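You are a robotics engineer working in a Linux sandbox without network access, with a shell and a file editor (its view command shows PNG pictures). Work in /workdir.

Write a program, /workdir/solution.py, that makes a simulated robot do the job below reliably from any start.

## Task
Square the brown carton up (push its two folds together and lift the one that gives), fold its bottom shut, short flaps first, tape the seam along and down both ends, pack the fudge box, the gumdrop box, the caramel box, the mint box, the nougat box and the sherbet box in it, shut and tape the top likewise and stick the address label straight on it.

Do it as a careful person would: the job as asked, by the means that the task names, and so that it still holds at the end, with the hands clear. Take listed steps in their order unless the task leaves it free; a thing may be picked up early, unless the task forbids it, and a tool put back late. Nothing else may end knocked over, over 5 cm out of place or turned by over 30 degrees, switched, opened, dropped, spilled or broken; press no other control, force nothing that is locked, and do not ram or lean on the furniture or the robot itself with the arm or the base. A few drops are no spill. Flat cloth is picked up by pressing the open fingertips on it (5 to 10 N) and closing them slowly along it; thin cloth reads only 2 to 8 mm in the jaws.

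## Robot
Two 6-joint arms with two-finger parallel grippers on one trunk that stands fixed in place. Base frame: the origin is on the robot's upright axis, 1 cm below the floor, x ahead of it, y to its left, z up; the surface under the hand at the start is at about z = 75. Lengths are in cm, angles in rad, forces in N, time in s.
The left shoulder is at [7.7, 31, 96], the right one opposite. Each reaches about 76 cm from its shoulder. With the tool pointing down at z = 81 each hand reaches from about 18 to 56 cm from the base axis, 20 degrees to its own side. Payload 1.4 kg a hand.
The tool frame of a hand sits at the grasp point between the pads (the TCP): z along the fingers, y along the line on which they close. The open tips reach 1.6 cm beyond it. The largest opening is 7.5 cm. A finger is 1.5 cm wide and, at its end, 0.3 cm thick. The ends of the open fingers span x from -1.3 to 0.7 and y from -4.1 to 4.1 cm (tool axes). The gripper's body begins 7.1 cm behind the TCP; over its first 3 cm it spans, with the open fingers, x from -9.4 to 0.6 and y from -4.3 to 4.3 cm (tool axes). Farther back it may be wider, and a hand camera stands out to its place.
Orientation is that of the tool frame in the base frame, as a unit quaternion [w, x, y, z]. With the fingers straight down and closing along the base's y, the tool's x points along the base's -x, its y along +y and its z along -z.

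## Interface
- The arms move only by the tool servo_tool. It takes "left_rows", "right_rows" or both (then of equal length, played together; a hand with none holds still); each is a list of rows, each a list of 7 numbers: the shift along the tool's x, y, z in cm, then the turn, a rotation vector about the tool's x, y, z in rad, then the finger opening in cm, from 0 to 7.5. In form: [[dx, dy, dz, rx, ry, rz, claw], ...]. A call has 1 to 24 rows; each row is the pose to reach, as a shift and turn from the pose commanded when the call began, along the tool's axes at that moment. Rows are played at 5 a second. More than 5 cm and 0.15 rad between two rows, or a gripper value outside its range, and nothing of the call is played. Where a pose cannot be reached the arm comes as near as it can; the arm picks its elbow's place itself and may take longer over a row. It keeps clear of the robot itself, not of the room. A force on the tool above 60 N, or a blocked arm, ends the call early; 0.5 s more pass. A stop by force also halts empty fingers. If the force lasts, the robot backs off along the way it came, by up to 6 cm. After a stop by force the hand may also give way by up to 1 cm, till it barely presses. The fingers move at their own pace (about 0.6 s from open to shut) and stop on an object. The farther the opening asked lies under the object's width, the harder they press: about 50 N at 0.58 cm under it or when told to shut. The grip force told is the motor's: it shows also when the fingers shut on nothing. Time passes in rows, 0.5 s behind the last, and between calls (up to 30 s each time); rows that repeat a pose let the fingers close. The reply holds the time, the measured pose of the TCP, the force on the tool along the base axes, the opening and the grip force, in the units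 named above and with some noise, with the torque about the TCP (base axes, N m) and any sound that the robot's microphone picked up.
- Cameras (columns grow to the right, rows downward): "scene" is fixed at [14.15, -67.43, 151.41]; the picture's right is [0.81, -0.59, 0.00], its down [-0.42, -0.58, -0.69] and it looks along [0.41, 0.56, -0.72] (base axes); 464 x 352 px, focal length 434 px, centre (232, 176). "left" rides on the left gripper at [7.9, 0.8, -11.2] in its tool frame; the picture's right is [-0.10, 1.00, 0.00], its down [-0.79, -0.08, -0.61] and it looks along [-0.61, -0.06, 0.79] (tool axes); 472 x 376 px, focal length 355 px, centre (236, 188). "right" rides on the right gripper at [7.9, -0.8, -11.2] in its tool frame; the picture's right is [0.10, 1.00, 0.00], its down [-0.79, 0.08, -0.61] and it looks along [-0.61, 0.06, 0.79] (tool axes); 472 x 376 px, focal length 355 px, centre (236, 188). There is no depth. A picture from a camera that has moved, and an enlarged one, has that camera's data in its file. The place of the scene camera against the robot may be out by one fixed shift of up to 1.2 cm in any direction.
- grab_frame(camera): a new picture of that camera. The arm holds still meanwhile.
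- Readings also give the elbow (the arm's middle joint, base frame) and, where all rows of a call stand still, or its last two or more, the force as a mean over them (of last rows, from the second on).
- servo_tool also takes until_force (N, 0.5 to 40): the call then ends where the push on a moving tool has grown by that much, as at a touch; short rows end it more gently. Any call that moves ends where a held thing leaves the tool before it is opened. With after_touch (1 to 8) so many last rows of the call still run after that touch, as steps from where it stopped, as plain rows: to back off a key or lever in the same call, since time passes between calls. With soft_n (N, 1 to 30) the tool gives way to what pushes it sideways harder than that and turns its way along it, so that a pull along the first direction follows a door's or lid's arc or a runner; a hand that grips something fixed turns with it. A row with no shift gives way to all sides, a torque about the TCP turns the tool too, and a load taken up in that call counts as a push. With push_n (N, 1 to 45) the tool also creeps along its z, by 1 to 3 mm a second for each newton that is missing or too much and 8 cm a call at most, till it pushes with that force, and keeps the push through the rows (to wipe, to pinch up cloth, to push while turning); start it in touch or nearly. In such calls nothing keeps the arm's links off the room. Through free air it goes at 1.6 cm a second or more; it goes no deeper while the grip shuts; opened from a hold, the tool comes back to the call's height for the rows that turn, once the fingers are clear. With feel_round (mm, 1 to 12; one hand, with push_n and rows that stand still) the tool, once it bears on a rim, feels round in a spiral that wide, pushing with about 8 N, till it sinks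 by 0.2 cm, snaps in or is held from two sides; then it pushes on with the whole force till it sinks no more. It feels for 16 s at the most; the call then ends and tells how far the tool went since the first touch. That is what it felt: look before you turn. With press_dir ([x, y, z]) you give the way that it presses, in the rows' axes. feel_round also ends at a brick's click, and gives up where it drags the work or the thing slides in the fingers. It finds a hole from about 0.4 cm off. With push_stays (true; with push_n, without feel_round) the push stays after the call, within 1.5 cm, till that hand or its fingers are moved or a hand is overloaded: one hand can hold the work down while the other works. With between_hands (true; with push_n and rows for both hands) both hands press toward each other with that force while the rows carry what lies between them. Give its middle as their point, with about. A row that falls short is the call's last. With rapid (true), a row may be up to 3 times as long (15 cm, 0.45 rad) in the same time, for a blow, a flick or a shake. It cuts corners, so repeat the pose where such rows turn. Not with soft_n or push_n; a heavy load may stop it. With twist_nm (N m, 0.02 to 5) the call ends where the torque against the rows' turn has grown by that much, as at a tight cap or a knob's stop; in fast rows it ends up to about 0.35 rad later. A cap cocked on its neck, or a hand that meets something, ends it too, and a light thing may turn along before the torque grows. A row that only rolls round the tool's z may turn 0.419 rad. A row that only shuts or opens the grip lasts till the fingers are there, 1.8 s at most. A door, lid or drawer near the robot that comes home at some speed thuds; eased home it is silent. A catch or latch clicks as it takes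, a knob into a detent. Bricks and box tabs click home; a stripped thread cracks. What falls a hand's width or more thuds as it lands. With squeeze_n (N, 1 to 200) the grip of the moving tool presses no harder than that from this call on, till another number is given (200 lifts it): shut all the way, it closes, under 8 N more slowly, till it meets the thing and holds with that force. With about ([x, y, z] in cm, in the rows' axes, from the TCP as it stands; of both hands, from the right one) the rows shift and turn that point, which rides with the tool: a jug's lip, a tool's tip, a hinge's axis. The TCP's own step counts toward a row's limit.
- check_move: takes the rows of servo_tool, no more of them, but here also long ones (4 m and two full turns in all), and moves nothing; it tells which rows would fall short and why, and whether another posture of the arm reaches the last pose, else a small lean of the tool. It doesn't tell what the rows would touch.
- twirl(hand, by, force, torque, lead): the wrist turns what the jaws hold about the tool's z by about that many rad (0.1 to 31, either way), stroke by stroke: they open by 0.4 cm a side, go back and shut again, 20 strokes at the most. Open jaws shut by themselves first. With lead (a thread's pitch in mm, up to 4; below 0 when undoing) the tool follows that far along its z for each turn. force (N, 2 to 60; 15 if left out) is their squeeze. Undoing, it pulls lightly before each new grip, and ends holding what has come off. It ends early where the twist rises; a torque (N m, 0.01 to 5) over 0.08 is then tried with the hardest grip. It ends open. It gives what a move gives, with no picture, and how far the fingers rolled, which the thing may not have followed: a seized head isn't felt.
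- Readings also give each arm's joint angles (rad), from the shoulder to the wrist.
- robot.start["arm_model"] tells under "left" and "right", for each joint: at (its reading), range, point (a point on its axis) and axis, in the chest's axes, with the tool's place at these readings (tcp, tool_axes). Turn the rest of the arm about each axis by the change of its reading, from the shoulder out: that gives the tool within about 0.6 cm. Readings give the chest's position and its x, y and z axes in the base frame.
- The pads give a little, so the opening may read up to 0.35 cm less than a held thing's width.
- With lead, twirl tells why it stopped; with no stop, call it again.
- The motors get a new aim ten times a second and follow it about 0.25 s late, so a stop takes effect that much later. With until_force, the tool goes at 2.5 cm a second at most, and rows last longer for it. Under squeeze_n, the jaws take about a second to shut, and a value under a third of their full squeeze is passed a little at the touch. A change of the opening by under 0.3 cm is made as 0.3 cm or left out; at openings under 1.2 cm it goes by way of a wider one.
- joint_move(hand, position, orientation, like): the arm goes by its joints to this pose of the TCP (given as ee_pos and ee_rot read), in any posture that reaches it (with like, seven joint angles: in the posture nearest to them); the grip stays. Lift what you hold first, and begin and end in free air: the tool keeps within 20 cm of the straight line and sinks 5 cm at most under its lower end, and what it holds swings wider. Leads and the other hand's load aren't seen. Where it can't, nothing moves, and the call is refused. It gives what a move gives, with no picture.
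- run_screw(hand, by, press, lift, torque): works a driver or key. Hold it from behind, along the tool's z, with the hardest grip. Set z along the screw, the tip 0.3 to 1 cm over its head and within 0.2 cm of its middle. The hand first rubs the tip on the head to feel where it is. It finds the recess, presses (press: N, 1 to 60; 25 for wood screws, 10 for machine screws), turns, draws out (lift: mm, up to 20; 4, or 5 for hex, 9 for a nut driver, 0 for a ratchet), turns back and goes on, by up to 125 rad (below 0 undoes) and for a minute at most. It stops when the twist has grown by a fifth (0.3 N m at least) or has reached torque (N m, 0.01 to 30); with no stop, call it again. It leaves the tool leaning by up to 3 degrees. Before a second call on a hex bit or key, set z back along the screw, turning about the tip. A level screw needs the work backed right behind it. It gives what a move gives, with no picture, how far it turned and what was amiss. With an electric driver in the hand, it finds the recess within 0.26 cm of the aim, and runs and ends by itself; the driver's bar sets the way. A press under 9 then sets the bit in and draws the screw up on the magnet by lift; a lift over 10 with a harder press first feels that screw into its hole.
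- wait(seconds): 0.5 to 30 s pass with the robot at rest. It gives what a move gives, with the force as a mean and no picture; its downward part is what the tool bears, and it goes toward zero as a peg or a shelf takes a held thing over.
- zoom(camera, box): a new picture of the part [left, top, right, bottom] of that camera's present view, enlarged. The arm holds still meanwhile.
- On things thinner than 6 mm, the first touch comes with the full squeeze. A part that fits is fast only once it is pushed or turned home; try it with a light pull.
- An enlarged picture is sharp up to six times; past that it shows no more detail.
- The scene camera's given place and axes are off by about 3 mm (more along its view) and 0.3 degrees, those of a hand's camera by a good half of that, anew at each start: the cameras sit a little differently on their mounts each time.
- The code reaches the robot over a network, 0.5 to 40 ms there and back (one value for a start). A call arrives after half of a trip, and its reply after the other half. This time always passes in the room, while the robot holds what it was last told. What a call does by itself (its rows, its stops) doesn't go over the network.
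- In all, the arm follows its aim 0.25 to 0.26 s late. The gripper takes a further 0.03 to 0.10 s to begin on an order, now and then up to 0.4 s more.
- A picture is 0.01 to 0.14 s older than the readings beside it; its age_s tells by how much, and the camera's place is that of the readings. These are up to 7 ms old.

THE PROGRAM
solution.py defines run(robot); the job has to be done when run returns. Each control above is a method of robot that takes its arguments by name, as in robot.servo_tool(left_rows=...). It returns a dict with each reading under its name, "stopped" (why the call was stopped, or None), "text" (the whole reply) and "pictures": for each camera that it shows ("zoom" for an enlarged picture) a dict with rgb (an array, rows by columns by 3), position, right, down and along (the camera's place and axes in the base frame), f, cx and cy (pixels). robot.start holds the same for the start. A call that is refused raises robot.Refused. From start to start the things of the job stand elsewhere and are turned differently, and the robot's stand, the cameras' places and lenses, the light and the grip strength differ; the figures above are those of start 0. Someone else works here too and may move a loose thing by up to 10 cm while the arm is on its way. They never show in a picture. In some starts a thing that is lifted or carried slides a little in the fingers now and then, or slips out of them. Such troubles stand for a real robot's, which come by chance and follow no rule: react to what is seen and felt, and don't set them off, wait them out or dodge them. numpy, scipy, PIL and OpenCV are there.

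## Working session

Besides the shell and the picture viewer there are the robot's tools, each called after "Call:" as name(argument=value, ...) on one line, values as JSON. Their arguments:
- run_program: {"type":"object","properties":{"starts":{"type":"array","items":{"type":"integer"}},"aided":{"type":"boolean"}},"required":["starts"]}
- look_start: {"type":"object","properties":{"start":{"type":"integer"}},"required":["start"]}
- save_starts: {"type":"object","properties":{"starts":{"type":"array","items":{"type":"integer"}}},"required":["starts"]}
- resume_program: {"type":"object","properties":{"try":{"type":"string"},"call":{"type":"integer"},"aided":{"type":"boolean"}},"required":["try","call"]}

Start 0 reads:
clock: 0.0
left_ee_pos: [26.85, 45.42, 98.75]
left_ee_rot: [0.0, -0.003, 1.0, 0.008]
left_contact_force: [0.1, 1.3, 0.0]
left_wrist_torque: [0.01, 0.02, 0.01]
left_finger_gap: 7.5
left_finger_force: 0.0
left_joint angles: [-0.541, 0.082, 0.0, 1.71, 1.342, 1.585, -0.538]
left_elbow: [9.6, 32.11, 122.3]
right_ee_pos: [31.14, -11.6, 99.08]
right_ee_rot: [-0.002, -0.002, 1.0, 0.003]
right_contact_force: [0.2, -0.2, 0.3]
right_wrist_torque: [0.02, -0.03, 0.02]
right_finger_gap: 7.5
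right_finger_force: 0.1
right_joint angles: [0.553, 0.293, 0.0, 1.445, 1.401, 1.562, 0.548]
right_elbow: [14.21, -24.89, 121.29]
chest position: [0.01, -0.01, 96.01]
chest axes: [[1.0, -0.0005, 0.0], [0.0005, 1.0, 0.0], [0.0, 0.0, 1.0]]
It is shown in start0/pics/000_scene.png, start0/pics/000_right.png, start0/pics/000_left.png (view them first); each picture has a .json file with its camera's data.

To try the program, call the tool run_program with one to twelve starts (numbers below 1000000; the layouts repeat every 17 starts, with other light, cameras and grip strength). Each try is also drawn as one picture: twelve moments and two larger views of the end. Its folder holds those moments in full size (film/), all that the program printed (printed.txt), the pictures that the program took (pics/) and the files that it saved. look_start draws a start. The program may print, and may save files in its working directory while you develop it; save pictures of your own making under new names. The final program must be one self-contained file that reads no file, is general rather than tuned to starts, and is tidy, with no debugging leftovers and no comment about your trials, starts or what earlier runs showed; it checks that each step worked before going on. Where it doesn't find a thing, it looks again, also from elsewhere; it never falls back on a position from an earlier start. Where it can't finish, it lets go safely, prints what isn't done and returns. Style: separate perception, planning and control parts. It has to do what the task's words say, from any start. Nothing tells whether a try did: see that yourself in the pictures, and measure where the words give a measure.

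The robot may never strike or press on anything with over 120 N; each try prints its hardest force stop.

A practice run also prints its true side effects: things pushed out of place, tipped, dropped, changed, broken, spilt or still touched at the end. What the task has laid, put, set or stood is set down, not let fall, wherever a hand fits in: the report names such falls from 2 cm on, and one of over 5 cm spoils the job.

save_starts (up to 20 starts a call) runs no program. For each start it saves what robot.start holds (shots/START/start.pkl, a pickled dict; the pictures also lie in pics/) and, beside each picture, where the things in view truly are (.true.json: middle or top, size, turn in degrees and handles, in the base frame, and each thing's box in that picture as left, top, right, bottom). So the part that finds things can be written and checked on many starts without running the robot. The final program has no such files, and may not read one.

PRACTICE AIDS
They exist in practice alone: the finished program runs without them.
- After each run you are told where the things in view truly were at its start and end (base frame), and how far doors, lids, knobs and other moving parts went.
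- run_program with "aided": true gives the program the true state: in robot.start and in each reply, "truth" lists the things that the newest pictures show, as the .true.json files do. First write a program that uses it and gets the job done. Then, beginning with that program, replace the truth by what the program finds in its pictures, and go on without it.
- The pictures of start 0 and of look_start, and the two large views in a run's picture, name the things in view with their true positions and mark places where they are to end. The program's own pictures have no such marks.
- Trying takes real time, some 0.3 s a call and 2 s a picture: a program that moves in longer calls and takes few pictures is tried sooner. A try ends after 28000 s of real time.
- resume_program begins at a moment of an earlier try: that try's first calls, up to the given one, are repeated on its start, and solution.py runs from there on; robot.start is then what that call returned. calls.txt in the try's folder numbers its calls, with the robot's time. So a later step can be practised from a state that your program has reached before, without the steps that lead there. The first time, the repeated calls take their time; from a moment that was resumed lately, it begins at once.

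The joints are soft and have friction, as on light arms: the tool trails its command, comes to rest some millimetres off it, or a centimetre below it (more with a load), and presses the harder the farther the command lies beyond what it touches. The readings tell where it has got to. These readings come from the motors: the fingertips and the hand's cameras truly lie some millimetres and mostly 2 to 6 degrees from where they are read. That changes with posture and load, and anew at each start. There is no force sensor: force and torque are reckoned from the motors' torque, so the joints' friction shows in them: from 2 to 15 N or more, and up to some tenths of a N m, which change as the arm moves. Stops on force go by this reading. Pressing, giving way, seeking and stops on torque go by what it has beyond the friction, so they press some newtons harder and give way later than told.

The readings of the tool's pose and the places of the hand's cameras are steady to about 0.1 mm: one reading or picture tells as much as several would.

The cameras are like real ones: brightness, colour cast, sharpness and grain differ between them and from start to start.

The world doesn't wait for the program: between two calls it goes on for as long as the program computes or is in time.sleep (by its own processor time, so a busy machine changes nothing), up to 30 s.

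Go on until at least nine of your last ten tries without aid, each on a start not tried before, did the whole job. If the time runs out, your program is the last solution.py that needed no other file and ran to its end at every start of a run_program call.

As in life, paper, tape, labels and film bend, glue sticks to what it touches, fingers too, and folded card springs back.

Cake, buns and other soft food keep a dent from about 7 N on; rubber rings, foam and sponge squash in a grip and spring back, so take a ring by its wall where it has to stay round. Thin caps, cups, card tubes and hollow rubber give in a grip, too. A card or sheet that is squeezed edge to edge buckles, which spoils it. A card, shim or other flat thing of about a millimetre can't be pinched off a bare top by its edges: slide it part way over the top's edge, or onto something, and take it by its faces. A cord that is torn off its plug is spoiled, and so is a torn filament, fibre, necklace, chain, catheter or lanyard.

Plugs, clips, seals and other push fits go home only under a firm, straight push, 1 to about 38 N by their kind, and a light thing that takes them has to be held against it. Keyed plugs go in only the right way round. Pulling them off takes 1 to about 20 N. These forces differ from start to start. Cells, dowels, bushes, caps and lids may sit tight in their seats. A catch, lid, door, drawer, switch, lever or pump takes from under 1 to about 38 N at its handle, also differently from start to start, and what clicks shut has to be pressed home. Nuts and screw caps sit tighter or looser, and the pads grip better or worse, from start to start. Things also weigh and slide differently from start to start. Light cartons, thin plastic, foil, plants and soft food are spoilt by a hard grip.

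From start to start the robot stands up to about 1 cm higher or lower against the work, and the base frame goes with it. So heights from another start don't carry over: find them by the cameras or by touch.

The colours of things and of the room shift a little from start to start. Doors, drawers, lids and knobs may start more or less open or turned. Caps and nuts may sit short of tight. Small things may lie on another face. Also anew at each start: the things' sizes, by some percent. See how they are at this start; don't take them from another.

```bash
cd /workdir; ls -laR . | head -50; cat start0/pics/*.json; nproc; free -g; python3 -V
```

```text
.:
total 16
drwxr-xr-x  4 agent agent 4096 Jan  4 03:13 .
drwxr-xr-x 22 root  root  4096 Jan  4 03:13 ..
drwxr-xr-x  2 agent agent 4096 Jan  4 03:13 pics
drwxr-xr-x  3 agent agent 4096 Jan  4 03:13 start0

./pics:
total 8
drwxr-xr-x 2 agent agent 4096 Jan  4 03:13 .
drwxr-xr-x 4 agent agent 4096 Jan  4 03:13 ..

./start0:
total 12
drwxr-xr-x 3 agent agent 4096 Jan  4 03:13 .
drwxr-xr-x 4 agent agent 4096 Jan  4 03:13 ..
drwxr-xr-x 2 agent agent 4096 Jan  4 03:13 pics

./start0/pics:
total 788
drwxr-xr-x 2 agent agent   4096 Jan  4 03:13 .
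drwxr-xr-x 3 agent agent   4096 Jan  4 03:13 ..
-rw-r--r-- 1 agent agent    196 Jan  1  1970 000_left.json
-rw-r--r-- 1 agent agent 224484 Jan  1  1970 000_left.png
-rw-r--r-- 1 agent agent    196 Jan  1  1970 000_right.json
-rw-r--r-- 1 agent agent 260516 Jan  1  1970 000_right.png
-rw-r--r-- 1 agent agent    195 Jan  1  1970 000_scene.json
-rw-r--r-- 1 agent agent 296458 Jan  1  1970 000_scene.png
{"position": [18.92, 46.04, 110.01], "right": [0.0938, 0.9954, 0.0145], "down": [0.7873, -0.0831, 0.611], "along": [0.6094, -0.0459, -0.7916], "f": 354.6, "cx": 236.0, "cy": 188.0, "age_s": 0.139}{"position": [23.36, -12.48, 110.24], "right": [-0.1025, 0.9947, 0.006], "down": [0.7884, 0.0775, 0.6103], "along": [0.6066, 0.0672, -0.7922], "f": 354.6, "cx": 236.0, "cy": 188.0, "age_s": 0.109}{"position": [14.15, -67.43, 151.41], "right": [0.8094, -0.5873, 0.0], "down": [-0.4233, -0.5834, -0.6932], "along": [0.4071, 0.561, -0.7208], "f": 433.6, "cx": 232.0, "cy": 176.0, "age_s": 0.13}2
               total        used        free      shared  buff/cache   available
Mem:               3           0           3           0           0           3
Swap:              0           0           0
Python 3.13.15
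```

View /workdir/start0/pics/000_scene.png

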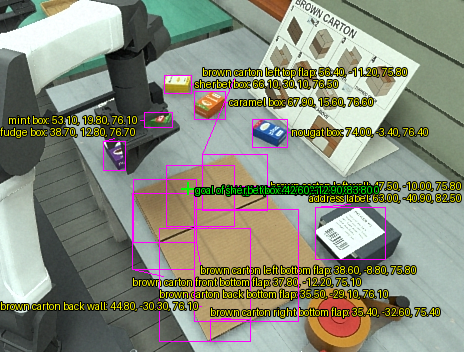

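View /workdir/start0/pics/000_right.png

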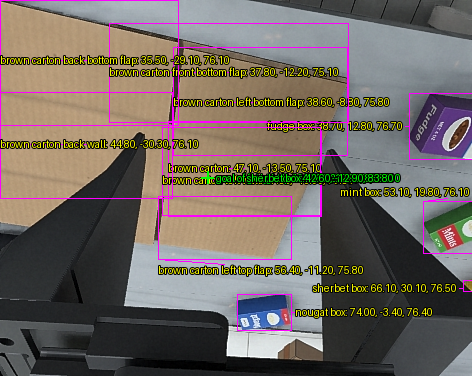

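View /workdir/start0/pics/000_left.png

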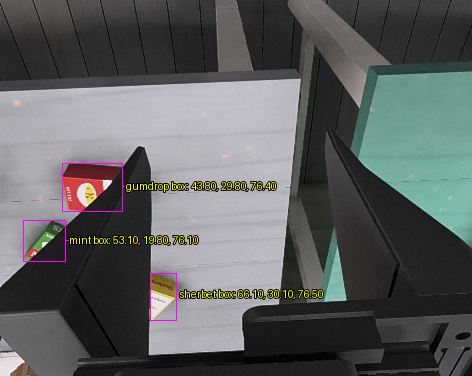

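Call:
save_starts(starts=[0,1,2,3,4,5,6,7,8,9,10,11,12,13,14,15,16])

```text
shots/0: start.pkl, pics/000_scene.true.json, pics/000_right.true.json, pics/000_left.true.json
shots/1: start.pkl, pics/000_scene.true.json, pics/000_right.true.json, pics/000_left.true.json
shots/2: start.pkl, pics/000_scene.true.json, pics/000_right.true.json, pics/000_left.true.json
shots/3: start.pkl, pics/000_scene.true.json, pics/000_right.true.json, pics/000_left.true.json
shots/4: start.pkl, pics/000_scene.true.json, pics/000_right.true.json, pics/000_left.true.json
shots/5: start.pkl, pics/000_scene.true.json, pics/000_right.true.json, pics/000_left.true.json
shots/6: start.pkl, pics/000_scene.true.json, pics/000_right.true.json, pics/000_left.true.json
shots/7: start.pkl, pics/000_scene.true.json, pics/000_right.true.json, pics/000_left.true.json
shots/8: start.pkl, pics/000_scene.true.json, pics/000_right.true.json, pics/000_left.true.json
shots/9: start.pkl, pics/000_scene.true.json, pics/000_right.true.json, pics/000_left.true.json
shots/10: start.pkl, pics/000_scene.true.json, pics/000_right.true.json, pics/000_left.true.json
shots/11: start.pkl, pics/000_scene.true.json, pics/000_right.true.json, pics/000_left.true.json
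shots/12: start.pkl, pics/000_scene.true.json, pics/000_right.true.json, pics/000_left.true.json
shots/13: start.pkl, pics/000_scene.true.json, pics/000_right.true.json, pics/000_left.true.json
shots/14: start.pkl, pics/000_scene.true.json, pics/000_right.true.json, pics/000_left.true.json
shots/15: start.pkl, pics/000_scene.true.json, pics/000_right.true.json, pics/000_left.true.json
shots/16: start.pkl, pics/000_scene.true.json, pics/000_right.true.json, pics/000_left.true.json
```

Call:
look_start(start=1)

```text
clock: 0.0
left_ee_pos: [35.13, 17.71, 95.72]
left_ee_rot: [-0.003, 0.001, 1.0, -0.004]
left_contact_force: [-0.3, 0.2, 0.4]
left_wrist_torque: [0.01, 0.0, -0.02]
left_finger_gap: 7.49
left_finger_force: 0.1
left_joint angles: [0.346, 0.33, 0.0, 1.529, 1.285, 1.562, 0.346]
left_elbow: [15.99, 26.4, 120.99]
right_ee_pos: [27.12, -45.06, 101.57]
right_ee_rot: [-0.001, 0.003, 1.0, -0.008]
right_contact_force: [-0.5, 1.1, 0.3]
right_wrist_torque: [-0.04, -0.01, -0.04]
right_finger_gap: 7.49
right_finger_force: 0.1
right_joint angles: [-0.525, 0.094, 0.0, 1.585, 1.456, 1.585, -0.52]
right_elbow: [9.91, -32.29, 122.31]
chest position: [0.0, -0.01, 96.0]
chest axes: [[1.0, -0.0005, 0.0], [0.0005, 1.0, 0.0], [0.0, 0.0, 1.0]]
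pictures: runs/002_start1/pics/000_scene.png, runs/002_start1/pics/000_right.png, runs/002_start1/pics/000_left.png
```

```bash
cd /workdir; cat shots/0/pics/000_scene.true.json; echo; python3 -c "
import pickle
s=pickle.load(open('shots/0/start.pkl','rb'))
for k,v in s.items():
    if k=='pictures':
        for c,p in v.items(): print(c,{a:(b if a!='rgb' else b.shape) for a,b in p.items()})
    else: print(k,':',v)
"; pip list 2>/dev/null
```

```text
{"time_s": 0.0, "things": [{"name": "brown carton", "centre": [47.1, -13.5, 75.1], "size": [24.0, 10.1, 0.4], "yaw": -98.0, "tilt": 0, "foot_top_z": [75.0, 75.3]}, {"name": "fudge box", "centre": [38.7, 12.8, 76.7], "size": [5.3, 8.1, 3.4], "yaw": -3.0, "tilt": 0, "foot_top_z": [75.0, 78.4], "box": [103, 141, 125, 170]}, {"name": "brown carton inside", "top": [42.6, -12.9, 83.8], "size": [22.8, 15.8], "yaw": -98.0}, {"name": "gumdrop box", "centre": [43.8, 29.8, 76.4], "size": [5.1, 7.9, 2.8], "yaw": -14.0, "tilt": 0, "foot_top_z": [75.0, 77.8]}, {"name": "caramel box", "centre": [67.9, 15.6, 76.6], "size": [5.1, 7.6, 3.2], "yaw": -75.0, "tilt": 0, "foot_top_z": [75.0, 78.2], "box": [194, 91, 225, 119]}, {"name": "mint box", "centre": [53.1, 19.8, 76.1], "size": [4.6, 7.1, 2.2], "yaw": 42.0, "tilt": 0, "foot_top_z": [75.0, 77.2], "box": [144, 112, 172, 127]}, {"name": "nougat box", "centre": [74.0, -3.4, 76.4], "size": [4.5, 8.1, 2.8], "yaw": -162.0, "tilt": 0, "foot_top_z": [75.0, 77.8], "box": [252, 119, 287, 147]}, {"name": "sherbet box", "centre": [66.1, 30.1, 76.5], "size": [4.9, 7.3, 3.0], "yaw": 49.0, "tilt": 0, "foot_top_z": [75.0, 78.0], "box": [164, 75, 191, 93]}, {"name": "address label", "centre": [63.0, -40.9, 82.5], "size": [7.6, 11.4, 0.0], "yaw": -94.0, "tilt": 0, "foot_top_z": [82.4, 82.5], "box": [315, 207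, 385, 259]}, {"name": "brown carton left bottom flap", "centre": [38.6, -8.8, 75.8], "handles": [[34.8, -11.0, 75.9]], "moves": "turns", "axis": [-0.13, -0.99, 0.03], "pivot": [42.9, -9.4, 75.8], "now": 0.0, "shut_open": [90.0, 0.0], "box": [133, 179, 196, 242]}, {"name": "brown carton front bottom flap", "centre": [37.8, -12.2, 75.1], "handles": [[34.8, -7.9, 75.1]], "moves": "turns", "axis": [0.13, 0.99, 0.0], "pivot": [42.0, -12.8, 75.1], "now": 0.0, "shut_open": [90.0, 0.0], "box": [132, 193, 194, 269]}, {"name": "brown carton left wall", "centre": [47.5, -10.0, 75.8], "moves": "turns", "axis": [-0.99, 0.13, 0.0], "pivot": [46.4, -18.4, 75.9], "now": 2.0, "shut_open": [90.0, 0.0], "box": [166, 165, 234, 226]}, {"name": "brown carton back bottom flap", "centre": [35.5, -29.1, 76.1], "handles": [[31.5, -32.5, 76.1]], "moves": "turns", "axis": [-0.13, -0.99, 0.0], "pivot": [39.8, -29.6, 76.1], "now": 0.0, "shut_open": [90.0, 0.0], "box": [159, 228, 250, 341]}, {"name": "brown carton right bottom flap", "centre": [35.4, -32.6, 75.4], "handles": [[32.3, -29.4, 75.3]], "moves": "turns", "axis": [0.13, 0.99, -0.03], "pivot": [39.7, -33.2, 75.4], "now": -0.0, "shut_open": [90.0, 0.0], "box": [210, 319, 250, 341]}, {"name": "brown carton back wall", "centre": [44.8, -30.3, 76.1], "moves": "turns", "axis": [-0.99, 0.13, 0.0], "pivot": [43.2, -42.2, 75.9], "now": 178.0, "shut_open": [90.0, 0.0], "box": [194, 209, 298, 321]}, {"name": "brown carton left top flap", "centre": [56.4, -11.2, 75.8], "handles": [[59.9, -11.7, 75.8]], "moves": "turns", "axis": [0.13, 0.99, -0.03], "pivot": [52.2, -10.6, 75.8], "now": 0.0, "shut_open": [90.0, 0.0], "box": [202, 154, 267, 210]}]}
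stopped : None
text : clock: 0.0
left_ee_pos: [26.85, 45.42, 98.75]
left_ee_rot: [0.0, -0.003, 1.0, 0.008]
left_contact_force: [0.1, 1.3, 0.0]
left_wrist_torque: [0.01, 0.02, 0.01]
left_finger_gap: 7.5
left_finger_force: 0.0
left_joint angles: [-0.541, 0.082, 0.0, 1.71, 1.342, 1.585, -0.538]
left_elbow: [9.6, 32.11, 122.3]
right_ee_pos: [31.14, -11.6, 99.08]
right_ee_rot: [-0.002, -0.002, 1.0, 0.003]
right_contact_force: [0.2, -0.2, 0.3]
right_wrist_torque: [0.02, -0.03, 0.02]
right_finger_gap: 7.5
right_finger_force: 0.1
right_joint angles: [0.553, 0.293, 0.0, 1.445, 1.401, 1.562, 0.548]
right_elbow: [14.21, -24.89, 121.29]
chest position: [0.01, -0.01, 96.01]
chest axes: [[1.0, -0.0005, 0.0], [0.0005, 1.0, 0.0], [0.0, 0.0, 1.0]]
clock : 0.0
left_ee_pos : [26.85, 45.42, 98.75]
left_ee_rot : [0.0, -0.003, 1.0, 0.008]
left_contact_force : [0.1, 1.3, 0.0]
left_wrist_torque : [0.01, 0.02, 0.01]
left_finger_gap : 7.5
left_finger_force : 0.0
left_joint angles : [-0.541, 0.082, 0.0, 1.71, 1.342, 1.585, -0.538]
left_elbow : [9.6, 32.11, 122.3]
right_ee_pos : [31.14, -11.6, 99.08]
right_ee_rot : [-0.002, -0.002, 1.0, 0.003]
right_contact_force : [0.2, -0.2, 0.3]
right_wrist_torque : [0.02, -0.03, 0.02]
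right_finger_gap : 7.5
right_finger_force : 0.1
right_joint angles : [0.553, 0.293, 0.0, 1.445, 1.401, 1.562, 0.548]
right_elbow : [14.21, -24.89, 121.29]
chest position : [0.01, -0.01, 96.01]
chest axes : [[1.0, -0.0005, 0.0], [0.0005, 1.0, 0.0], [0.0, 0.0, 1.0]]
scene {'position': array([ 14.15, -67.43, 151.41]), 'right': array([ 0.8094, -0.5873,  0.    ]), 'down': array([-0.4233, -0.5834, -0.6932]), 'along': array([ 0.4071,  0.561 , -0.7208]), 'f': 433.6, 'cx': 232.0, 'cy': 176.0, 'age_s': 0.13, 'rgb': (352, 464, 3)}
right {'position': array([ 23.36, -12.48, 110.24]), 'right': array([-0.1025,  0.9947,  0.006 ]), 'down': array([0.7884, 0.0775, 0.6103]), 'along': array([ 0.6066,  0.0672, -0.7922]), 'f': 354.6, 'cx': 236.0, 'cy': 188.0, 'age_s': 0.109, 'rgb': (376, 472, 3)}
left {'position': array([ 18.92,  46.04, 110.01]), 'right': array([0.0938, 0.9954, 0.0145]), 'down': array([ 0.7873, -0.0831,  0.611 ]), 'along': array([ 0.6094, -0.0459, -0.7916]), 'f': 354.6, 'cx': 236.0, 'cy': 188.0, 'age_s': 0.139, 'rgb': (376, 472, 3)}
arm_model : {'left': {'at': [-0.54175, 0.08273, 0.0, 1.7099, 1.34129, 1.58476, -0.53686], 'range': [[-2.58309, 3.01942], [-1.53589, 2.05949], [0.0, 0.0], [0.03491, 3.05433], [-1.53589, 1.53589], [0.03491, 3.10669], [-2.05949, 2.05949]], 'point': [[6.0, 30.0, -4.09], [7.71, 31.03, 0.0], [7.71, 31.03, 0.0], [9.58, 32.15, 26.31], [31.19, 45.16, 26.77], [34.62, 47.22, 19.4], [31.24, 45.24, 15.84]], 'axis': [[0.0, 0.0, -1.0], [-0.5156, 0.8568, 0.0], [0.0, 0.0, 0.0], [-0.5156, 0.8568, 0.0], [-0.5156, 0.8568, 0.0], [0.8568, 0.5156, 0.0077], [0.0006, -0.016, 0.9999]], 'slides': [False, False, False, False, False, False, False], 'tcp': [26.83, 45.43, 2.75], 'tool_axes': [[-1.0, -0.0049, 0.0006], [-0.0049, 0.9999, 0.016], [-0.0006, 0.016, -0.9999]]}, 'right':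 {'at': [0.55379, 0.29391, 0.0, 1.44496, 1.40185, 1.56277, 0.54751], 'range': [[-2.58309, 3.01942], [-1.53589, 2.05949], [0.0, 0.0], [0.03491, 3.05433], [-1.53589, 1.53589], [0.03491, 3.10669], [-2.05949, 2.05949]], 'point': [[6.0, -30.0, -4.09], [7.7, -28.95, 0.0], [7.7, -28.95, 0.0], [14.2, -24.92, 25.27], [35.6, -11.69, 27.08], [38.97, -9.61, 19.69], [35.6, -11.66, 16.15]], 'axis': [[0.0, 0.0, 1.0], [-0.526, 0.8505, 0.0], [0.0, 0.0, 0.0], [-0.526, 0.8505, 0.0], [-0.526, 0.8505, 0.0], [-0.8505, -0.526, -0.0009], [-0.0034, 0.0073, -1.0]], 'slides': [False, False, False, False, False, False, False], 'tcp': [31.15, -11.6, 3.07], 'tool_axes': [[-1.0, -0.0064, 0.0034], [-0.0064, 1.0, 0.0073], [-0.0034, 0.0073, -1.0]]}}
```

```bash
cd /workdir; mkdir -p tmp; cat > mont.py <<'E'
import sys, cv2, numpy as np
def mont(files, out, cols=3, scale=1.0, labels=True):
    ims=[cv2.imread(f) if isinstance(f,str) else f for f in files]
    ims=[cv2.resize(i,None,fx=scale,fy=scale,interpolation=cv2.INTER_CUBIC if scale>1 else cv2.INTER_AREA) for i in ims]
    h=max(i.shape[0] for i in ims); w=max(i.shape[1] for i in ims)
    rows=(len(ims)+cols-1)//cols
    M=np.zeros((rows*h,cols*w,3),np.uint8)
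    for k,i in enumerate(ims):
        r,c=divmod(k,cols); M[r*h:r*h+i.shape[0],c*w:c*w+i.shape[1]]=i
        if labels and isinstance(files[k],str):
            t='/'.join(files[k].split('/')[-3:]).replace('pics/','').replace('.png','')
            cv2.putText(M,t[-34:],(c*w+3,r*h+12),0,0.4,(0,0,0),3);cv2.putText(M,t[-34:],(c*w+3,r*h+12),0,0.4,(0,255,255),1)
    cv2.imwrite(out,M)
if __name__=='__main__':
    mont(sys.argv[4:],sys.argv[1],int(sys.argv[2]),float(sys.argv[3]))
E
python3 mont.py tmp/a.png 3 1 shots/{0,1,2,3,4,5,6,7,8}/pics/000_scene.png;python3 mont.py tmp/b.png 3 1 shots/{9,10,11,12,13,14,15,16}/pics/000_scene.png; python3 -c "import numpy,scipy,cv2,PIL;print(numpy.__version__,scipy.__version__,cv2.__version__)"; python3 -c "import matplotlib"; python3 -c "import mujoco"
```

```text
2.3.5 1.16.1 4.12.0Traceback (most recent call last):
  File "<string>", line 1, in <module>
    import matplotlib
ModuleNotFoundError: No module named 'matplotlib'
```

View /workdir/tmp/a.png

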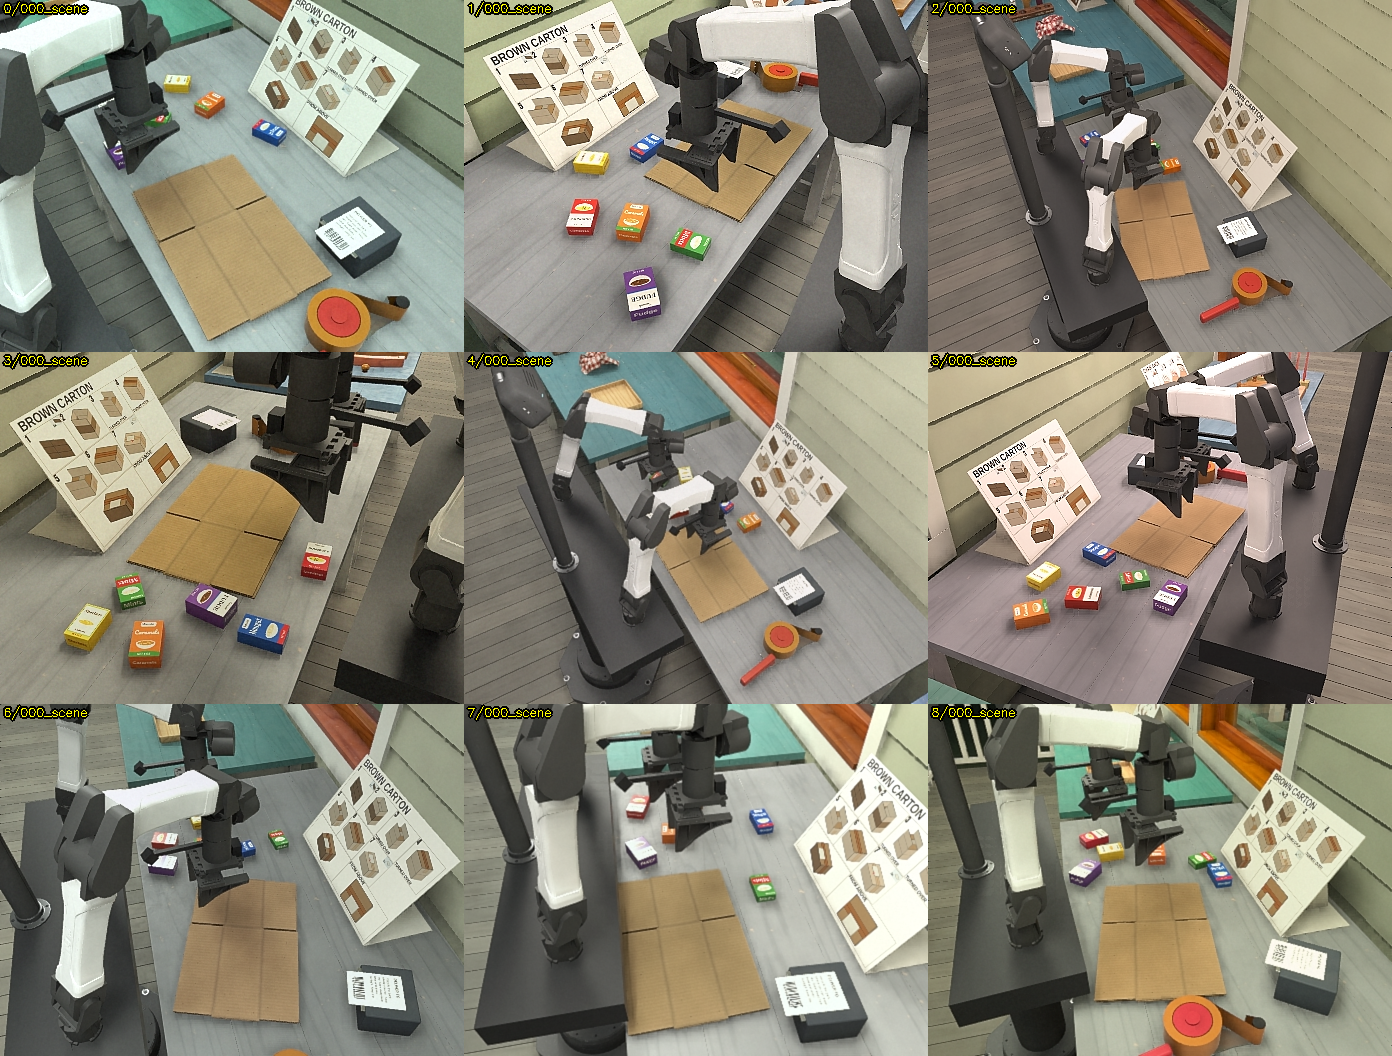

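View /workdir/tmp/b.png

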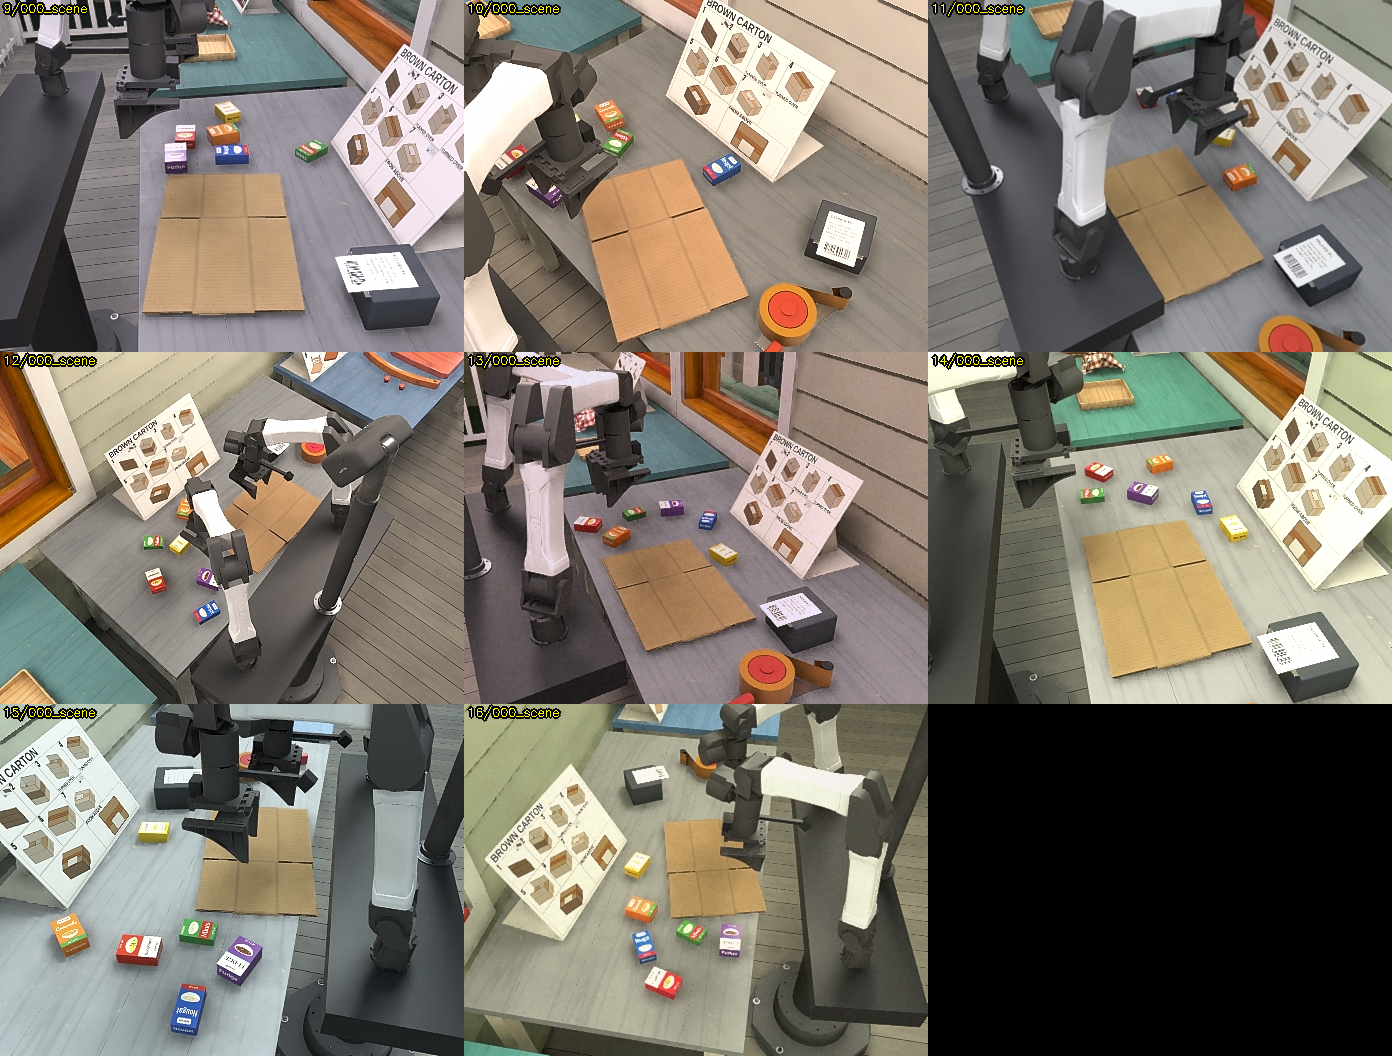

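```bash
cd /workdir; python3 -c "import mujoco; print(mujoco.__version__)"; python3 -m pip list 2>/dev/null; python3 - <<'E'
import json,pickle
for s in range(17):
    T={}
    for c in ['scene','left','right']:
        for t in json.load(open(f'shots/{s}/pics/000_{c}.true.json'))['things']: T[t['name']]=t
    st=pickle.load(open(f'shots/{s}/start.pkl','rb'))
    print('---',s,'cam',st['pictures']['scene']['position'],st['pictures']['scene']['f'],'L',st['left_ee_pos'],'R',st['right_ee_pos'], st['chest position'])
    for n,t in T.items():
        if 'flap' in n or 'wall' in n: continue
        print('  ',n,t.get('centre',t.get('top')),t.get('size'),t.get('yaw'),t.get('foot_top_z'),t.get('handles',''))
E
```

```text
3.10.0
--- 0 cam [ 14.15 -67.43 151.41] 433.6 L [26.85, 45.42, 98.75] R [31.14, -11.6, 99.08] [0.01, -0.01, 96.01]
   brown carton [47.1, -13.5, 75.1] [24.0, 10.1, 0.4] -98.0 [75.0, 75.3] 
   fudge box [38.7, 12.8, 76.7] [5.3, 8.1, 3.4] -3.0 [75.0, 78.4] 
   brown carton inside [42.6, -12.9, 83.8] [22.8, 15.8] -98.0 None 
   gumdrop box [43.8, 29.8, 76.4] [5.1, 7.9, 2.8] -14.0 [75.0, 77.8] 
   caramel box [67.9, 15.6, 76.6] [5.1, 7.6, 3.2] -75.0 [75.0, 78.2] 
   mint box [53.1, 19.8, 76.1] [4.6, 7.1, 2.2] 42.0 [75.0, 77.2] 
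   nougat box [74.0, -3.4, 76.4] [4.5, 8.1, 2.8] -162.0 [75.0, 77.8] 
   sherbet box [66.1, 30.1, 76.5] [4.9, 7.3, 3.0] 49.0 [75.0, 78.0] 
   address label [63.0, -40.9, 82.5] [7.6, 11.4, 0.0] -94.0 [82.4, 82.5] 
--- 1 cam [ 12.51  68.04 143.54] 421.6 L [35.13, 17.71, 95.72] R [27.12, -45.06, 101.57] [0.0, -0.01, 96.0]
   brown carton [46.5, -4.1, 74.3] [24.0, 10.1, 0.4] -95.0 [74.1, 74.5] 
   fudge box [42.2, 34.6, 75.9] [5.4, 8.3, 3.5] 44.0 [74.1, 77.7] 
   brown carton inside [42.1, -3.7, 83.0] [22.8, 15.8] -95.0 None 
   gumdrop box [64.3, 24.8, 75.6] [5.2, 8.1, 2.9] 28.0 [74.1, 77.1] 
   caramel box [53.7, 21.0, 75.8] [5.2, 7.8, 3.3] -161.0 [74.1, 77.5] 
   mint box [40.2, 19.8, 75.3] [4.7, 7.3, 2.3] 95.0 [74.1, 76.4] 
   nougat box [65.6, -2.1, 75.6] [4.6, 8.3, 2.9] 171.0 [74.1, 77.1] 
   sherbet box [74.4, 9.6, 75.7] [5.0, 7.5, 3.1] -69.0 [74.2, 77.3] 
   address label [61.4, -41.0, 81.7] [7.6, 11.4, 0.0] -95.0 [81.6, 81.7] 
   red tape gun [44.2, -52.7, 77.0] [30.7, 12.5, 5.8] 5.0 [74.1, 79.9] [[35.0, -55.2, 77.0]]
--- 2 cam [  -7.69 -106.66  213.58] 483.6 L [30.67, 24.57, 96.01] R [26.7, -5.99, 96.16] [-0.0, 0.0, 96.0]
   brown carton [34.9, -5.5, 74.8] [24.0, 10.1, 0.4] -104.0 [74.6, 75.0] 
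   brown carton inside [30.6, -4.4, 83.5] [22.8, 15.8] -104.0 None 
   gumdrop box [36.8, 18.5, 76.0] [4.8, 7.6, 2.7] 158.0 [74.6, 77.3] 
   caramel box [48.8, 10.9, 76.2] [4.8, 7.3, 3.1] -96.0 [74.6, 77.7] 
   mint box [46.9, 25.0, 75.7] [4.4, 6.8, 2.1] -162.0 [74.6, 76.7] 
   nougat box [25.4, 38.9, 76.0] [4.3, 7.7, 2.7] -77.0 [74.6, 77.3] 
   sherbet box [44.4, 35.3, 76.1] [4.6, 7.0, 2.9] 137.0 [74.6, 77.5] 
   address label [54.3, -30.1, 82.1] [7.6, 11.4, 0.0] -94.0 [82.1, 82.2] 
--- 3 cam [ 11.31  85.37 139.28] 481.4 L [23.6, 31.32, 102.41] R [27.21, 2.84, 96.39] [-0.02, 0.01, 95.99]
   brown carton [49.7, 18.0, 75.0] [24.0, 10.1, 0.4] -86.0 [74.8, 75.2] 
   fudge box [40.7, 34.8, 76.5] [5.1, 7.8, 3.3] 86.0 [74.8, 78.1] 
   brown carton inside [45.2, 17.6, 83.7] [22.8, 15.8] -86.0 None 
   gumdrop box [27.9, 14.9, 76.2] [4.9, 7.6, 2.7] -171.0 [74.8, 77.5] 
   caramel box [46.1, 46.8, 76.4] [4.9, 7.3, 3.1] -153.0 [74.8, 77.9] 
   mint box [56.2, 37.7, 75.9] [4.4, 6.8, 2.1] 46.0 [74.8, 76.9] 
   nougat box [30.0, 36.3, 76.2] [4.3, 7.8, 2.7] -84.0 [74.8, 77.5] 
   sherbet box [57.1, 48.2, 76.3] [4.7, 7.0, 2.9] -173.0 [74.8, 77.7] 
   address label [69.7, -22.1, 82.3] [7.6, 11.4, 0.0] -104.0 [82.3, 82.4] 
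--- 4 cam [ -15.43 -103.43  219.24] 483.6 L [31.93, 9.43, 96.41] R [32.97, -21.63, 96.3] [-0.02, 0.0, 96.0]
   brown carton [40.3, -9.7, 74.9] [24.0, 10.1, 0.4] -92.0 [74.7, 75.0] 
   fudge box [31.1, 8.1, 76.5] [5.4, 8.3, 3.5] 19.0 [74.7, 78.2] 
   brown carton inside [35.8, -9.5, 83.5] [22.8, 15.8] -92.0 None 
   gumdrop box [43.0, 9.1, 76.1] [5.2, 8.1, 2.9] -100.0 [74.7, 77.6] 
   caramel box [63.5, -10.9, 76.4] [5.2, 7.8, 3.3] -90.0 [74.7, 78.0] 
   mint box [44.9, 27.9, 75.8] [4.7, 7.3, 2.3] -153.0 [74.7, 77.0] 
   nougat box [60.0, 2.7, 76.1] [4.6, 8.3, 2.9] 16.0 [74.7, 77.6] 
   sherbet box [55.2, 23.7, 76.3] [5.0, 7.5, 3.1] 161.0 [74.7, 77.8] 
   address label [56.9, -45.9, 82.2] [7.6, 11.4, 0.0] -92.0 [82.1, 82.3] 
--- 5 cam [ -0.49 109.84 155.86] 483.6 L [28.54, 17.66, 100.31] R [32.61, -7.03, 94.66] [0.01, -0.0, 96.0]
   brown carton [40.7, -2.2, 73.2] [24.0, 10.1, 0.4] -99.0 [73.0, 73.4] 
   fudge box [30.1, 22.3, 74.8] [5.6, 8.5, 3.6] -6.0 [73.0, 76.7] 
   brown carton inside [36.3, -1.5, 81.9] [22.8, 15.8] -99.0 None 
   gumdrop box [50.8, 30.2, 74.5] [5.3, 8.3, 3.0] 107.0 [73.0, 76.0] 
   caramel box [59.4, 40.3, 74.7] [5.3, 8.0, 3.4] -50.0 [73.0, 76.4] 
   mint box [41.8, 18.7, 74.2] [4.8, 7.5, 2.4] 125.0 [73.0, 75.4] 
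   nougat box [55.7, 12.1, 74.5] [4.7, 8.5, 3.0] -103.0 [73.0, 76.0] 
   sherbet box [64.6, 26.7, 74.6] [5.1, 7.7, 3.2] -10.0 [73.0, 76.2] 
   address label [59.1, -38.4, 80.5] [7.6, 11.4, 0.0] -84.0 [80.5, 80.6] 
--- 6 cam [ 23.76 -67.87 161.85] 415.6 L [35.2, 17.95, 95.52] R [32.1, -9.75, 95.52] [-0.0, -0.0, 96.01]
   brown carton [45.2, -4.4, 74.2] [24.0, 10.1, 0.4] -111.0 [74.0, 74.3] 
   fudge box [27.3, 17.7, 75.6] [4.8, 7.4, 3.1] -115.0 [74.0, 77.1] 
   brown carton inside [41.0, -2.8, 82.8] [22.8, 15.8] -111.0 None 
   gumdrop box [29.5, 27.8, 75.3] [4.6, 7.2, 2.6] -112.0 [74.0, 76.6] 
   caramel box [41.0, 22.1, 75.5] [4.6, 6.9, 3.0] -98.0 [74.0, 76.9] 
   mint box [63.0, 19.7, 75.0] [4.2, 6.5, 2.0] -176.0 [74.0, 76.0] 
   nougat box [50.8, 17.8, 75.3] [4.1, 7.4, 2.6] -84.0 [74.0, 76.6] 
   sherbet box [41.2, 35.2, 75.4] [4.4, 6.7, 2.8] 2.0 [74.0, 76.8] 
   address label [64.1, -36.0, 81.5] [7.6, 11.4, 0.0] -113.0 [81.4, 81.6] 
--- 7 cam [ 21.11 -79.99 150.31] 418.9 L [26.86, 5.37, 96.34] R [29.01, -16.51, 100.07] [0.0, 0.01, 96.02]
   brown carton [28.9, -15.3, 74.8] [24.0, 10.1, 0.4] -89.0 [74.6, 75.0] 
   fudge box [22.8, 5.4, 76.4] [5.4, 8.3, 3.5] -159.0 [74.6, 78.2] 
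   brown carton inside [24.5, -15.4, 83.5] [22.8, 15.8] -89.0 None 
   gumdrop box [23.9, 26.9, 76.1] [5.2, 8.1, 2.9] 160.0 [74.6, 77.5] 
   caramel box [33.2, 12.0, 76.3] [5.2, 7.8, 3.3] 81.0 [74.6, 78.0] 
   mint box [51.0, -12.5, 75.8] [4.7, 7.3, 2.3] 180.0 [74.6, 76.9] 
   nougat box [58.4, 13.0, 76.1] [4.6, 8.3, 2.9] 2.0 [74.6, 77.5] 
   sherbet box [39.7, 26.7, 76.2] [5.0, 7.5, 3.1] 22.0 [74.6, 77.8] 
   address label [49.4, -45.4, 82.2] [7.6, 11.4, 0.0] -94.0 [82.1, 82.2] 
--- 8 cam [ 12.56 -96.24 143.64] 401.6 L [27.13, 3.9, 96.66] R [30.89, -24.53, 98.89] [0.0, -0.0, 96.0]
   brown carton [37.6, -18.5, 75.0] [24.0, 10.1, 0.4] -105.0 [74.8, 75.2] 
   fudge box [23.4, 3.3, 76.7] [5.6, 8.6, 3.7] 134.0 [74.8, 78.5] 
   brown carton inside [33.3, -17.4, 83.7] [22.8, 15.8] -105.0 None 
   gumdrop box [29.7, 22.9, 76.4] [5.4, 8.4, 3.0] -74.0 [74.8, 77.9] 
   caramel box [46.5, 6.9, 76.6] [5.4, 8.1, 3.5] 166.0 [74.8, 78.3] 
   mint box [59.2, -0.8, 76.0] [4.9, 7.6, 2.4] 99.0 [74.8, 77.2] 
   nougat box [60.5, -10.2, 76.4] [4.8, 8.6, 3.0] -6.0 [74.8, 77.9] 
   sherbet box [32.9, 12.5, 76.5] [5.2, 7.8, 3.2] 89.0 [74.8, 78.1] 
   address label [58.2, -50.6, 82.4] [7.6, 11.4, 0.0] -132.0 [82.3, 82.4] 
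--- 9 cam [ 42.47 -83.45 137.01] 447.2 L [34.66, 19.19, 95.16] R [30.33, -13.78, 99.96] [0.01, -0.01, 95.99]
   brown carton [47.4, -7.9, 73.6] [24.0, 10.1, 0.4] -95.0 [73.4, 73.8] 
   fudge box [37.1, 10.5, 75.2] [5.5, 8.4, 3.6] 0.0 [73.4, 77.0] 
   brown carton inside [43.0, -7.5, 82.3] [22.8, 15.8] -95.0 None 
   gumdrop box [39.6, 21.1, 74.9] [5.2, 8.2, 2.9] -3.0 [73.4, 76.4] 
   caramel box [49.8, 20.9, 75.1] [5.2, 7.9, 3.4] 105.0 [73.4, 76.8] 
   mint box [71.9, 11.1, 74.6] [4.7, 7.3, 2.3] -58.0 [73.4, 75.8] 
   nougat box [51.1, 11.0, 74.9] [4.6, 8.4, 2.9] 88.0 [73.4, 76.4] 
   sherbet box [52.2, 33.8, 75.0] [5.0, 7.6, 3.1] -160.0 [73.4, 76.6] 
   address label [70.2, -36.0, 81.0] [7.6, 11.4, 0.0] -91.0 [80.9, 81.0] 
--- 10 cam [ 11.2  -67.35 167.02] 483.6 L [26.48, 6.52, 100.32] R [29.33, -15.97, 102.46] [-0.01, 0.01, 96.0]
   brown carton [49.7, -12.1, 75.1] [24.0, 10.1, 0.4] -115.0 [75.0, 75.3] 
   fudge box [37.3, 8.0, 76.7] [5.5, 8.4, 3.6] 7.0 [75.0, 78.5] 
   brown carton inside [45.6, -10.2, 83.8] [22.8, 15.8] -115.0 None 
   gumdrop box [36.5, 21.6, 76.4] [5.2, 8.2, 2.9] 91.0 [75.0, 77.9] 
   caramel box [63.6, 17.1, 76.6] [5.2, 7.9, 3.4] -15.0 [75.0, 78.3] 
   mint box [58.9, 7.8, 76.1] [4.7, 7.3, 2.3] 107.0 [75.0, 77.3] 
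   nougat box [70.7, -17.5, 76.4] [4.6, 8.4, 2.9] -102.0 [75.0, 77.9] 
   sherbet box [52.7, 21.5, 76.5] [5.0, 7.6, 3.1] -107.0 [75.0, 78.1] 
   address label [70.2, -50.8, 82.5] [7.6, 11.4, 0.0] -69.0 [82.4, 82.5] 
--- 11 cam [ -1.19 -72.73 152.52] 420.6 L [31.67, 11.08, 95.76] R [32.94, -21.74, 99.06] [0.01, 0.01, 95.99]
   brown carton [30.4, -11.6, 74.4] [24.0, 10.1, 0.4] -94.0 [74.2, 74.6] 
   fudge box [28.5, 24.2, 75.8] [5.0, 7.6, 3.2] 90.0 [74.2, 77.5] 
   brown carton inside [25.9, -11.3, 83.1] [22.8, 15.8] -94.0 None 
   gumdrop box [47.1, 22.3, 75.6] [4.8, 7.4, 2.7] -13.0 [74.2, 76.9] 
   caramel box [51.7, -19.5, 75.7] [4.8, 7.1, 3.0] 85.0 [74.2, 77.3] 
   mint box [56.7, 6.0, 75.3] [4.3, 6.7, 2.1] -159.0 [74.2, 76.3] 
   nougat box [55.8, 17.9, 75.6] [4.2, 7.6, 2.7] 116.0 [74.2, 76.9] 
   sherbet box [56.7, -3.8, 75.6] [4.6, 6.9, 2.9] -142.0 [74.2, 77.1] 
   address label [45.9, -48.3, 81.7] [7.6, 11.4, 0.0] -94.0 [81.7, 81.8] 
--- 12 cam [-18.21  69.83 225.09] 483.6 L [32.33, 7.95, 95.88] R [33.74, -19.74, 95.76] [0.01, -0.02, 95.99]
   brown carton [34.1, -14.7, 74.4] [24.0, 10.1, 0.4] -96.0 [74.2, 74.6] 
   fudge box [34.0, 10.4, 75.9] [5.2, 8.0, 3.4] 105.0 [74.2, 77.6] 
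   brown carton inside [29.7, -14.2, 83.1] [22.8, 15.8] -96.0 None 
   gumdrop box [49.0, 21.6, 75.6] [5.0, 7.8, 2.8] -122.0 [74.2, 77.0] 
   caramel box [59.3, -8.4, 75.8] [5.0, 7.5, 3.2] -159.0 [74.2, 77.4] 
   mint box [60.1, 9.9, 75.3] [4.5, 7.0, 2.2] -52.0 [74.2, 76.4] 
   nougat box [27.5, 20.9, 75.6] [4.4, 8.0, 2.8] 156.0 [74.2, 77.0] 
   sherbet box [51.2, 4.9, 75.7] [4.8, 7.2, 3.0] 179.0 [74.2, 77.2] 
   address label [48.0, -51.9, 81.7] [7.6, 11.4, 0.0] -96.0 [81.7, 81.8] 
--- 13 cam [  -2.5  -105.6   149.62] 483.6 L [30.91, 12.38, 94.66] R [25.73, -8.7, 101.88] [0.01, -0.01, 95.99]
   brown carton [40.6, -4.5, 73.3] [24.0, 10.1, 0.4] -95.0 [73.1, 73.4] 
   fudge box [58.2, 24.9, 74.7] [5.0, 7.7, 3.3] 73.0 [73.1, 76.4] 
   brown carton inside [36.2, -4.1, 81.9] [22.8, 15.8] -95.0 None 
   gumdrop box [30.4, 27.7, 74.4] [4.8, 7.5, 2.7] 48.0 [73.1, 75.8] 
   caramel box [35.7, 16.3, 74.6] [4.8, 7.2, 3.1] -63.0 [73.1, 76.2] 
   mint box [46.1, 28.1, 74.2] [4.3, 6.8, 2.1] 93.0 [73.1, 75.2] 
   nougat box [65.1, 12.2, 74.4] [4.2, 7.7, 2.7] 136.0 [73.1, 75.8] 
   sherbet box [58.8, -7.6, 74.5] [4.6, 7.0, 2.9] -169.0 [73.1, 76.0] 
   address label [55.5, -41.4, 80.6] [7.6, 11.4, 0.0] -95.0 [80.5, 80.7] 
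--- 14 cam [ 35.48 -75.03 145.22] 433.2 L [24.22, 48.71, 98.91] R [26.57, -7.58, 101.7] [-0.01, 0.0, 96.01]
   fudge box [53.2, 22.4, 76.0] [4.9, 7.5, 3.2] -127.0 [74.4, 77.6] 
   brown carton inside [44.4, -3.1, 83.3] [22.8, 15.8] -87.0 None 
   gumdrop box [42.6, 36.7, 75.8] [4.7, 7.3, 2.6] -137.0 [74.4, 77.1] 
   caramel box [61.4, 36.7, 76.0] [4.7, 7.0, 3.0] -79.0 [74.4, 77.5] 
   mint box [39.3, 25.2, 75.5] [4.2, 6.6, 2.1] -94.0 [74.4, 76.5] 
   nougat box [67.9, 14.8, 75.8] [4.1, 7.5, 2.6] -3.0 [74.4, 77.1] 
   sherbet box [72.3, 2.1, 75.9] [4.5, 6.8, 2.8] -174.0 [74.4, 77.3] 
   address label [68.4, -37.6, 82.0] [7.6, 11.4, 0.0] -87.0 [81.9, 82.0] 
--- 15 cam [ 22.65  81.71 146.8 ] 437.8 L [32.1, 23.14, 101.37] R [27.21, -3.25, 96.13] [0.01, 0.01, 95.99]
   brown carton [33.2, 3.5, 74.8] [24.0, 10.1, 0.4] -82.0 [74.6, 74.9] 
   fudge box [32.3, 29.4, 76.3] [5.4, 8.3, 3.5] -21.0 [74.6, 78.1] 
   brown carton inside [28.8, 2.9, 83.4] [22.8, 15.8] -82.0 None 
   gumdrop box [52.6, 30.8, 76.0] [5.2, 8.1, 2.9] 96.0 [74.6, 77.5] 
   caramel box [68.1, 30.2, 76.2] [5.2, 7.8, 3.3] -135.0 [74.6, 77.9] 
   mint box [42.2, 23.6, 75.7] [4.7, 7.3, 2.3] -89.0 [74.6, 76.9] 
   nougat box [39.2, 41.5, 76.0] [4.6, 8.3, 2.9] 2.0 [74.6, 77.5] 
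   sherbet box [62.8, -7.2, 76.1] [5.0, 7.5, 3.1] -81.0 [74.6, 77.7] 
   address label [59.9, -27.1, 82.1] [7.6, 11.4, 0.0] -75.0 [82.0, 82.2] 
--- 16 cam [ 37.43  96.43 180.1 ] 483.6 L [30.05, 13.65, 100.4] R [31.53, -10.95, 98.86] [0.0, 0.01, 96.0]
   brown carton [40.2, -1.2, 73.9] [24.0, 10.1, 0.4] -80.0 [73.7, 74.1] 
   fudge box [34.8, 20.0, 75.5] [5.3, 8.2, 3.5] -2.0 [73.7, 77.2] 
   brown carton inside [35.8, -1.9, 82.6] [22.8, 15.8] -80.0 None 
   gumdrop box [50.8, 34.1, 75.2] [5.1, 8.0, 2.9] -110.0 [73.7, 76.6] 
   caramel box [60.0, 11.3, 75.4] [5.1, 7.7, 3.3] -106.0 [73.7, 77.0] 
   mint box [45.3, 17.8, 74.9] [4.6, 7.2, 2.2] -117.0 [73.7, 76.0] 
   nougat box [57.4, 23.6, 75.2] [4.5, 8.2, 2.9] -157.0 [73.7, 76.6] 
   sherbet box [64.0, -6.2, 75.3] [4.9, 7.4, 3.1] 159.0 [73.7, 76.8] 
   address label [65.3, -45.4, 81.3] [7.6, 11.4, 0.0] -66.0 [81.2, 81.3] 
```

```bash
cd /workdir; cat > solution.py <<'E'
import numpy as np, json
from PIL import Image
def run(robot):
    for k,b in enumerate([[245,0,425,180],[265,20,345,100],[320,40,400,120],[250,70,330,150],[300,100,380,180],[300,190,410,280],[295,270,415,352],[130,150,330,345]]):
        r=robot.zoom(camera='scene',box=b)
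        p=r['pictures']['zoom']
        print({a:(v if a!='rgb' else v.shape) for a,v in p.items()})
    print(r['text'])
    print(r.keys())
    print(dir(robot))
    r=robot.servo_tool(right_rows=[[0,0,-1,0,0,0,7.5]])
    print(r['text']); print(r.keys(), r['pictures'].keys())
    print(r.get('truth'))
    r=robot.check_move(right_rows=[[0,0,-1,0,0,0,7.5],[-60,0,0,0,0,0,7.5]])
    print(r)
E
```

```text
(no output)
```

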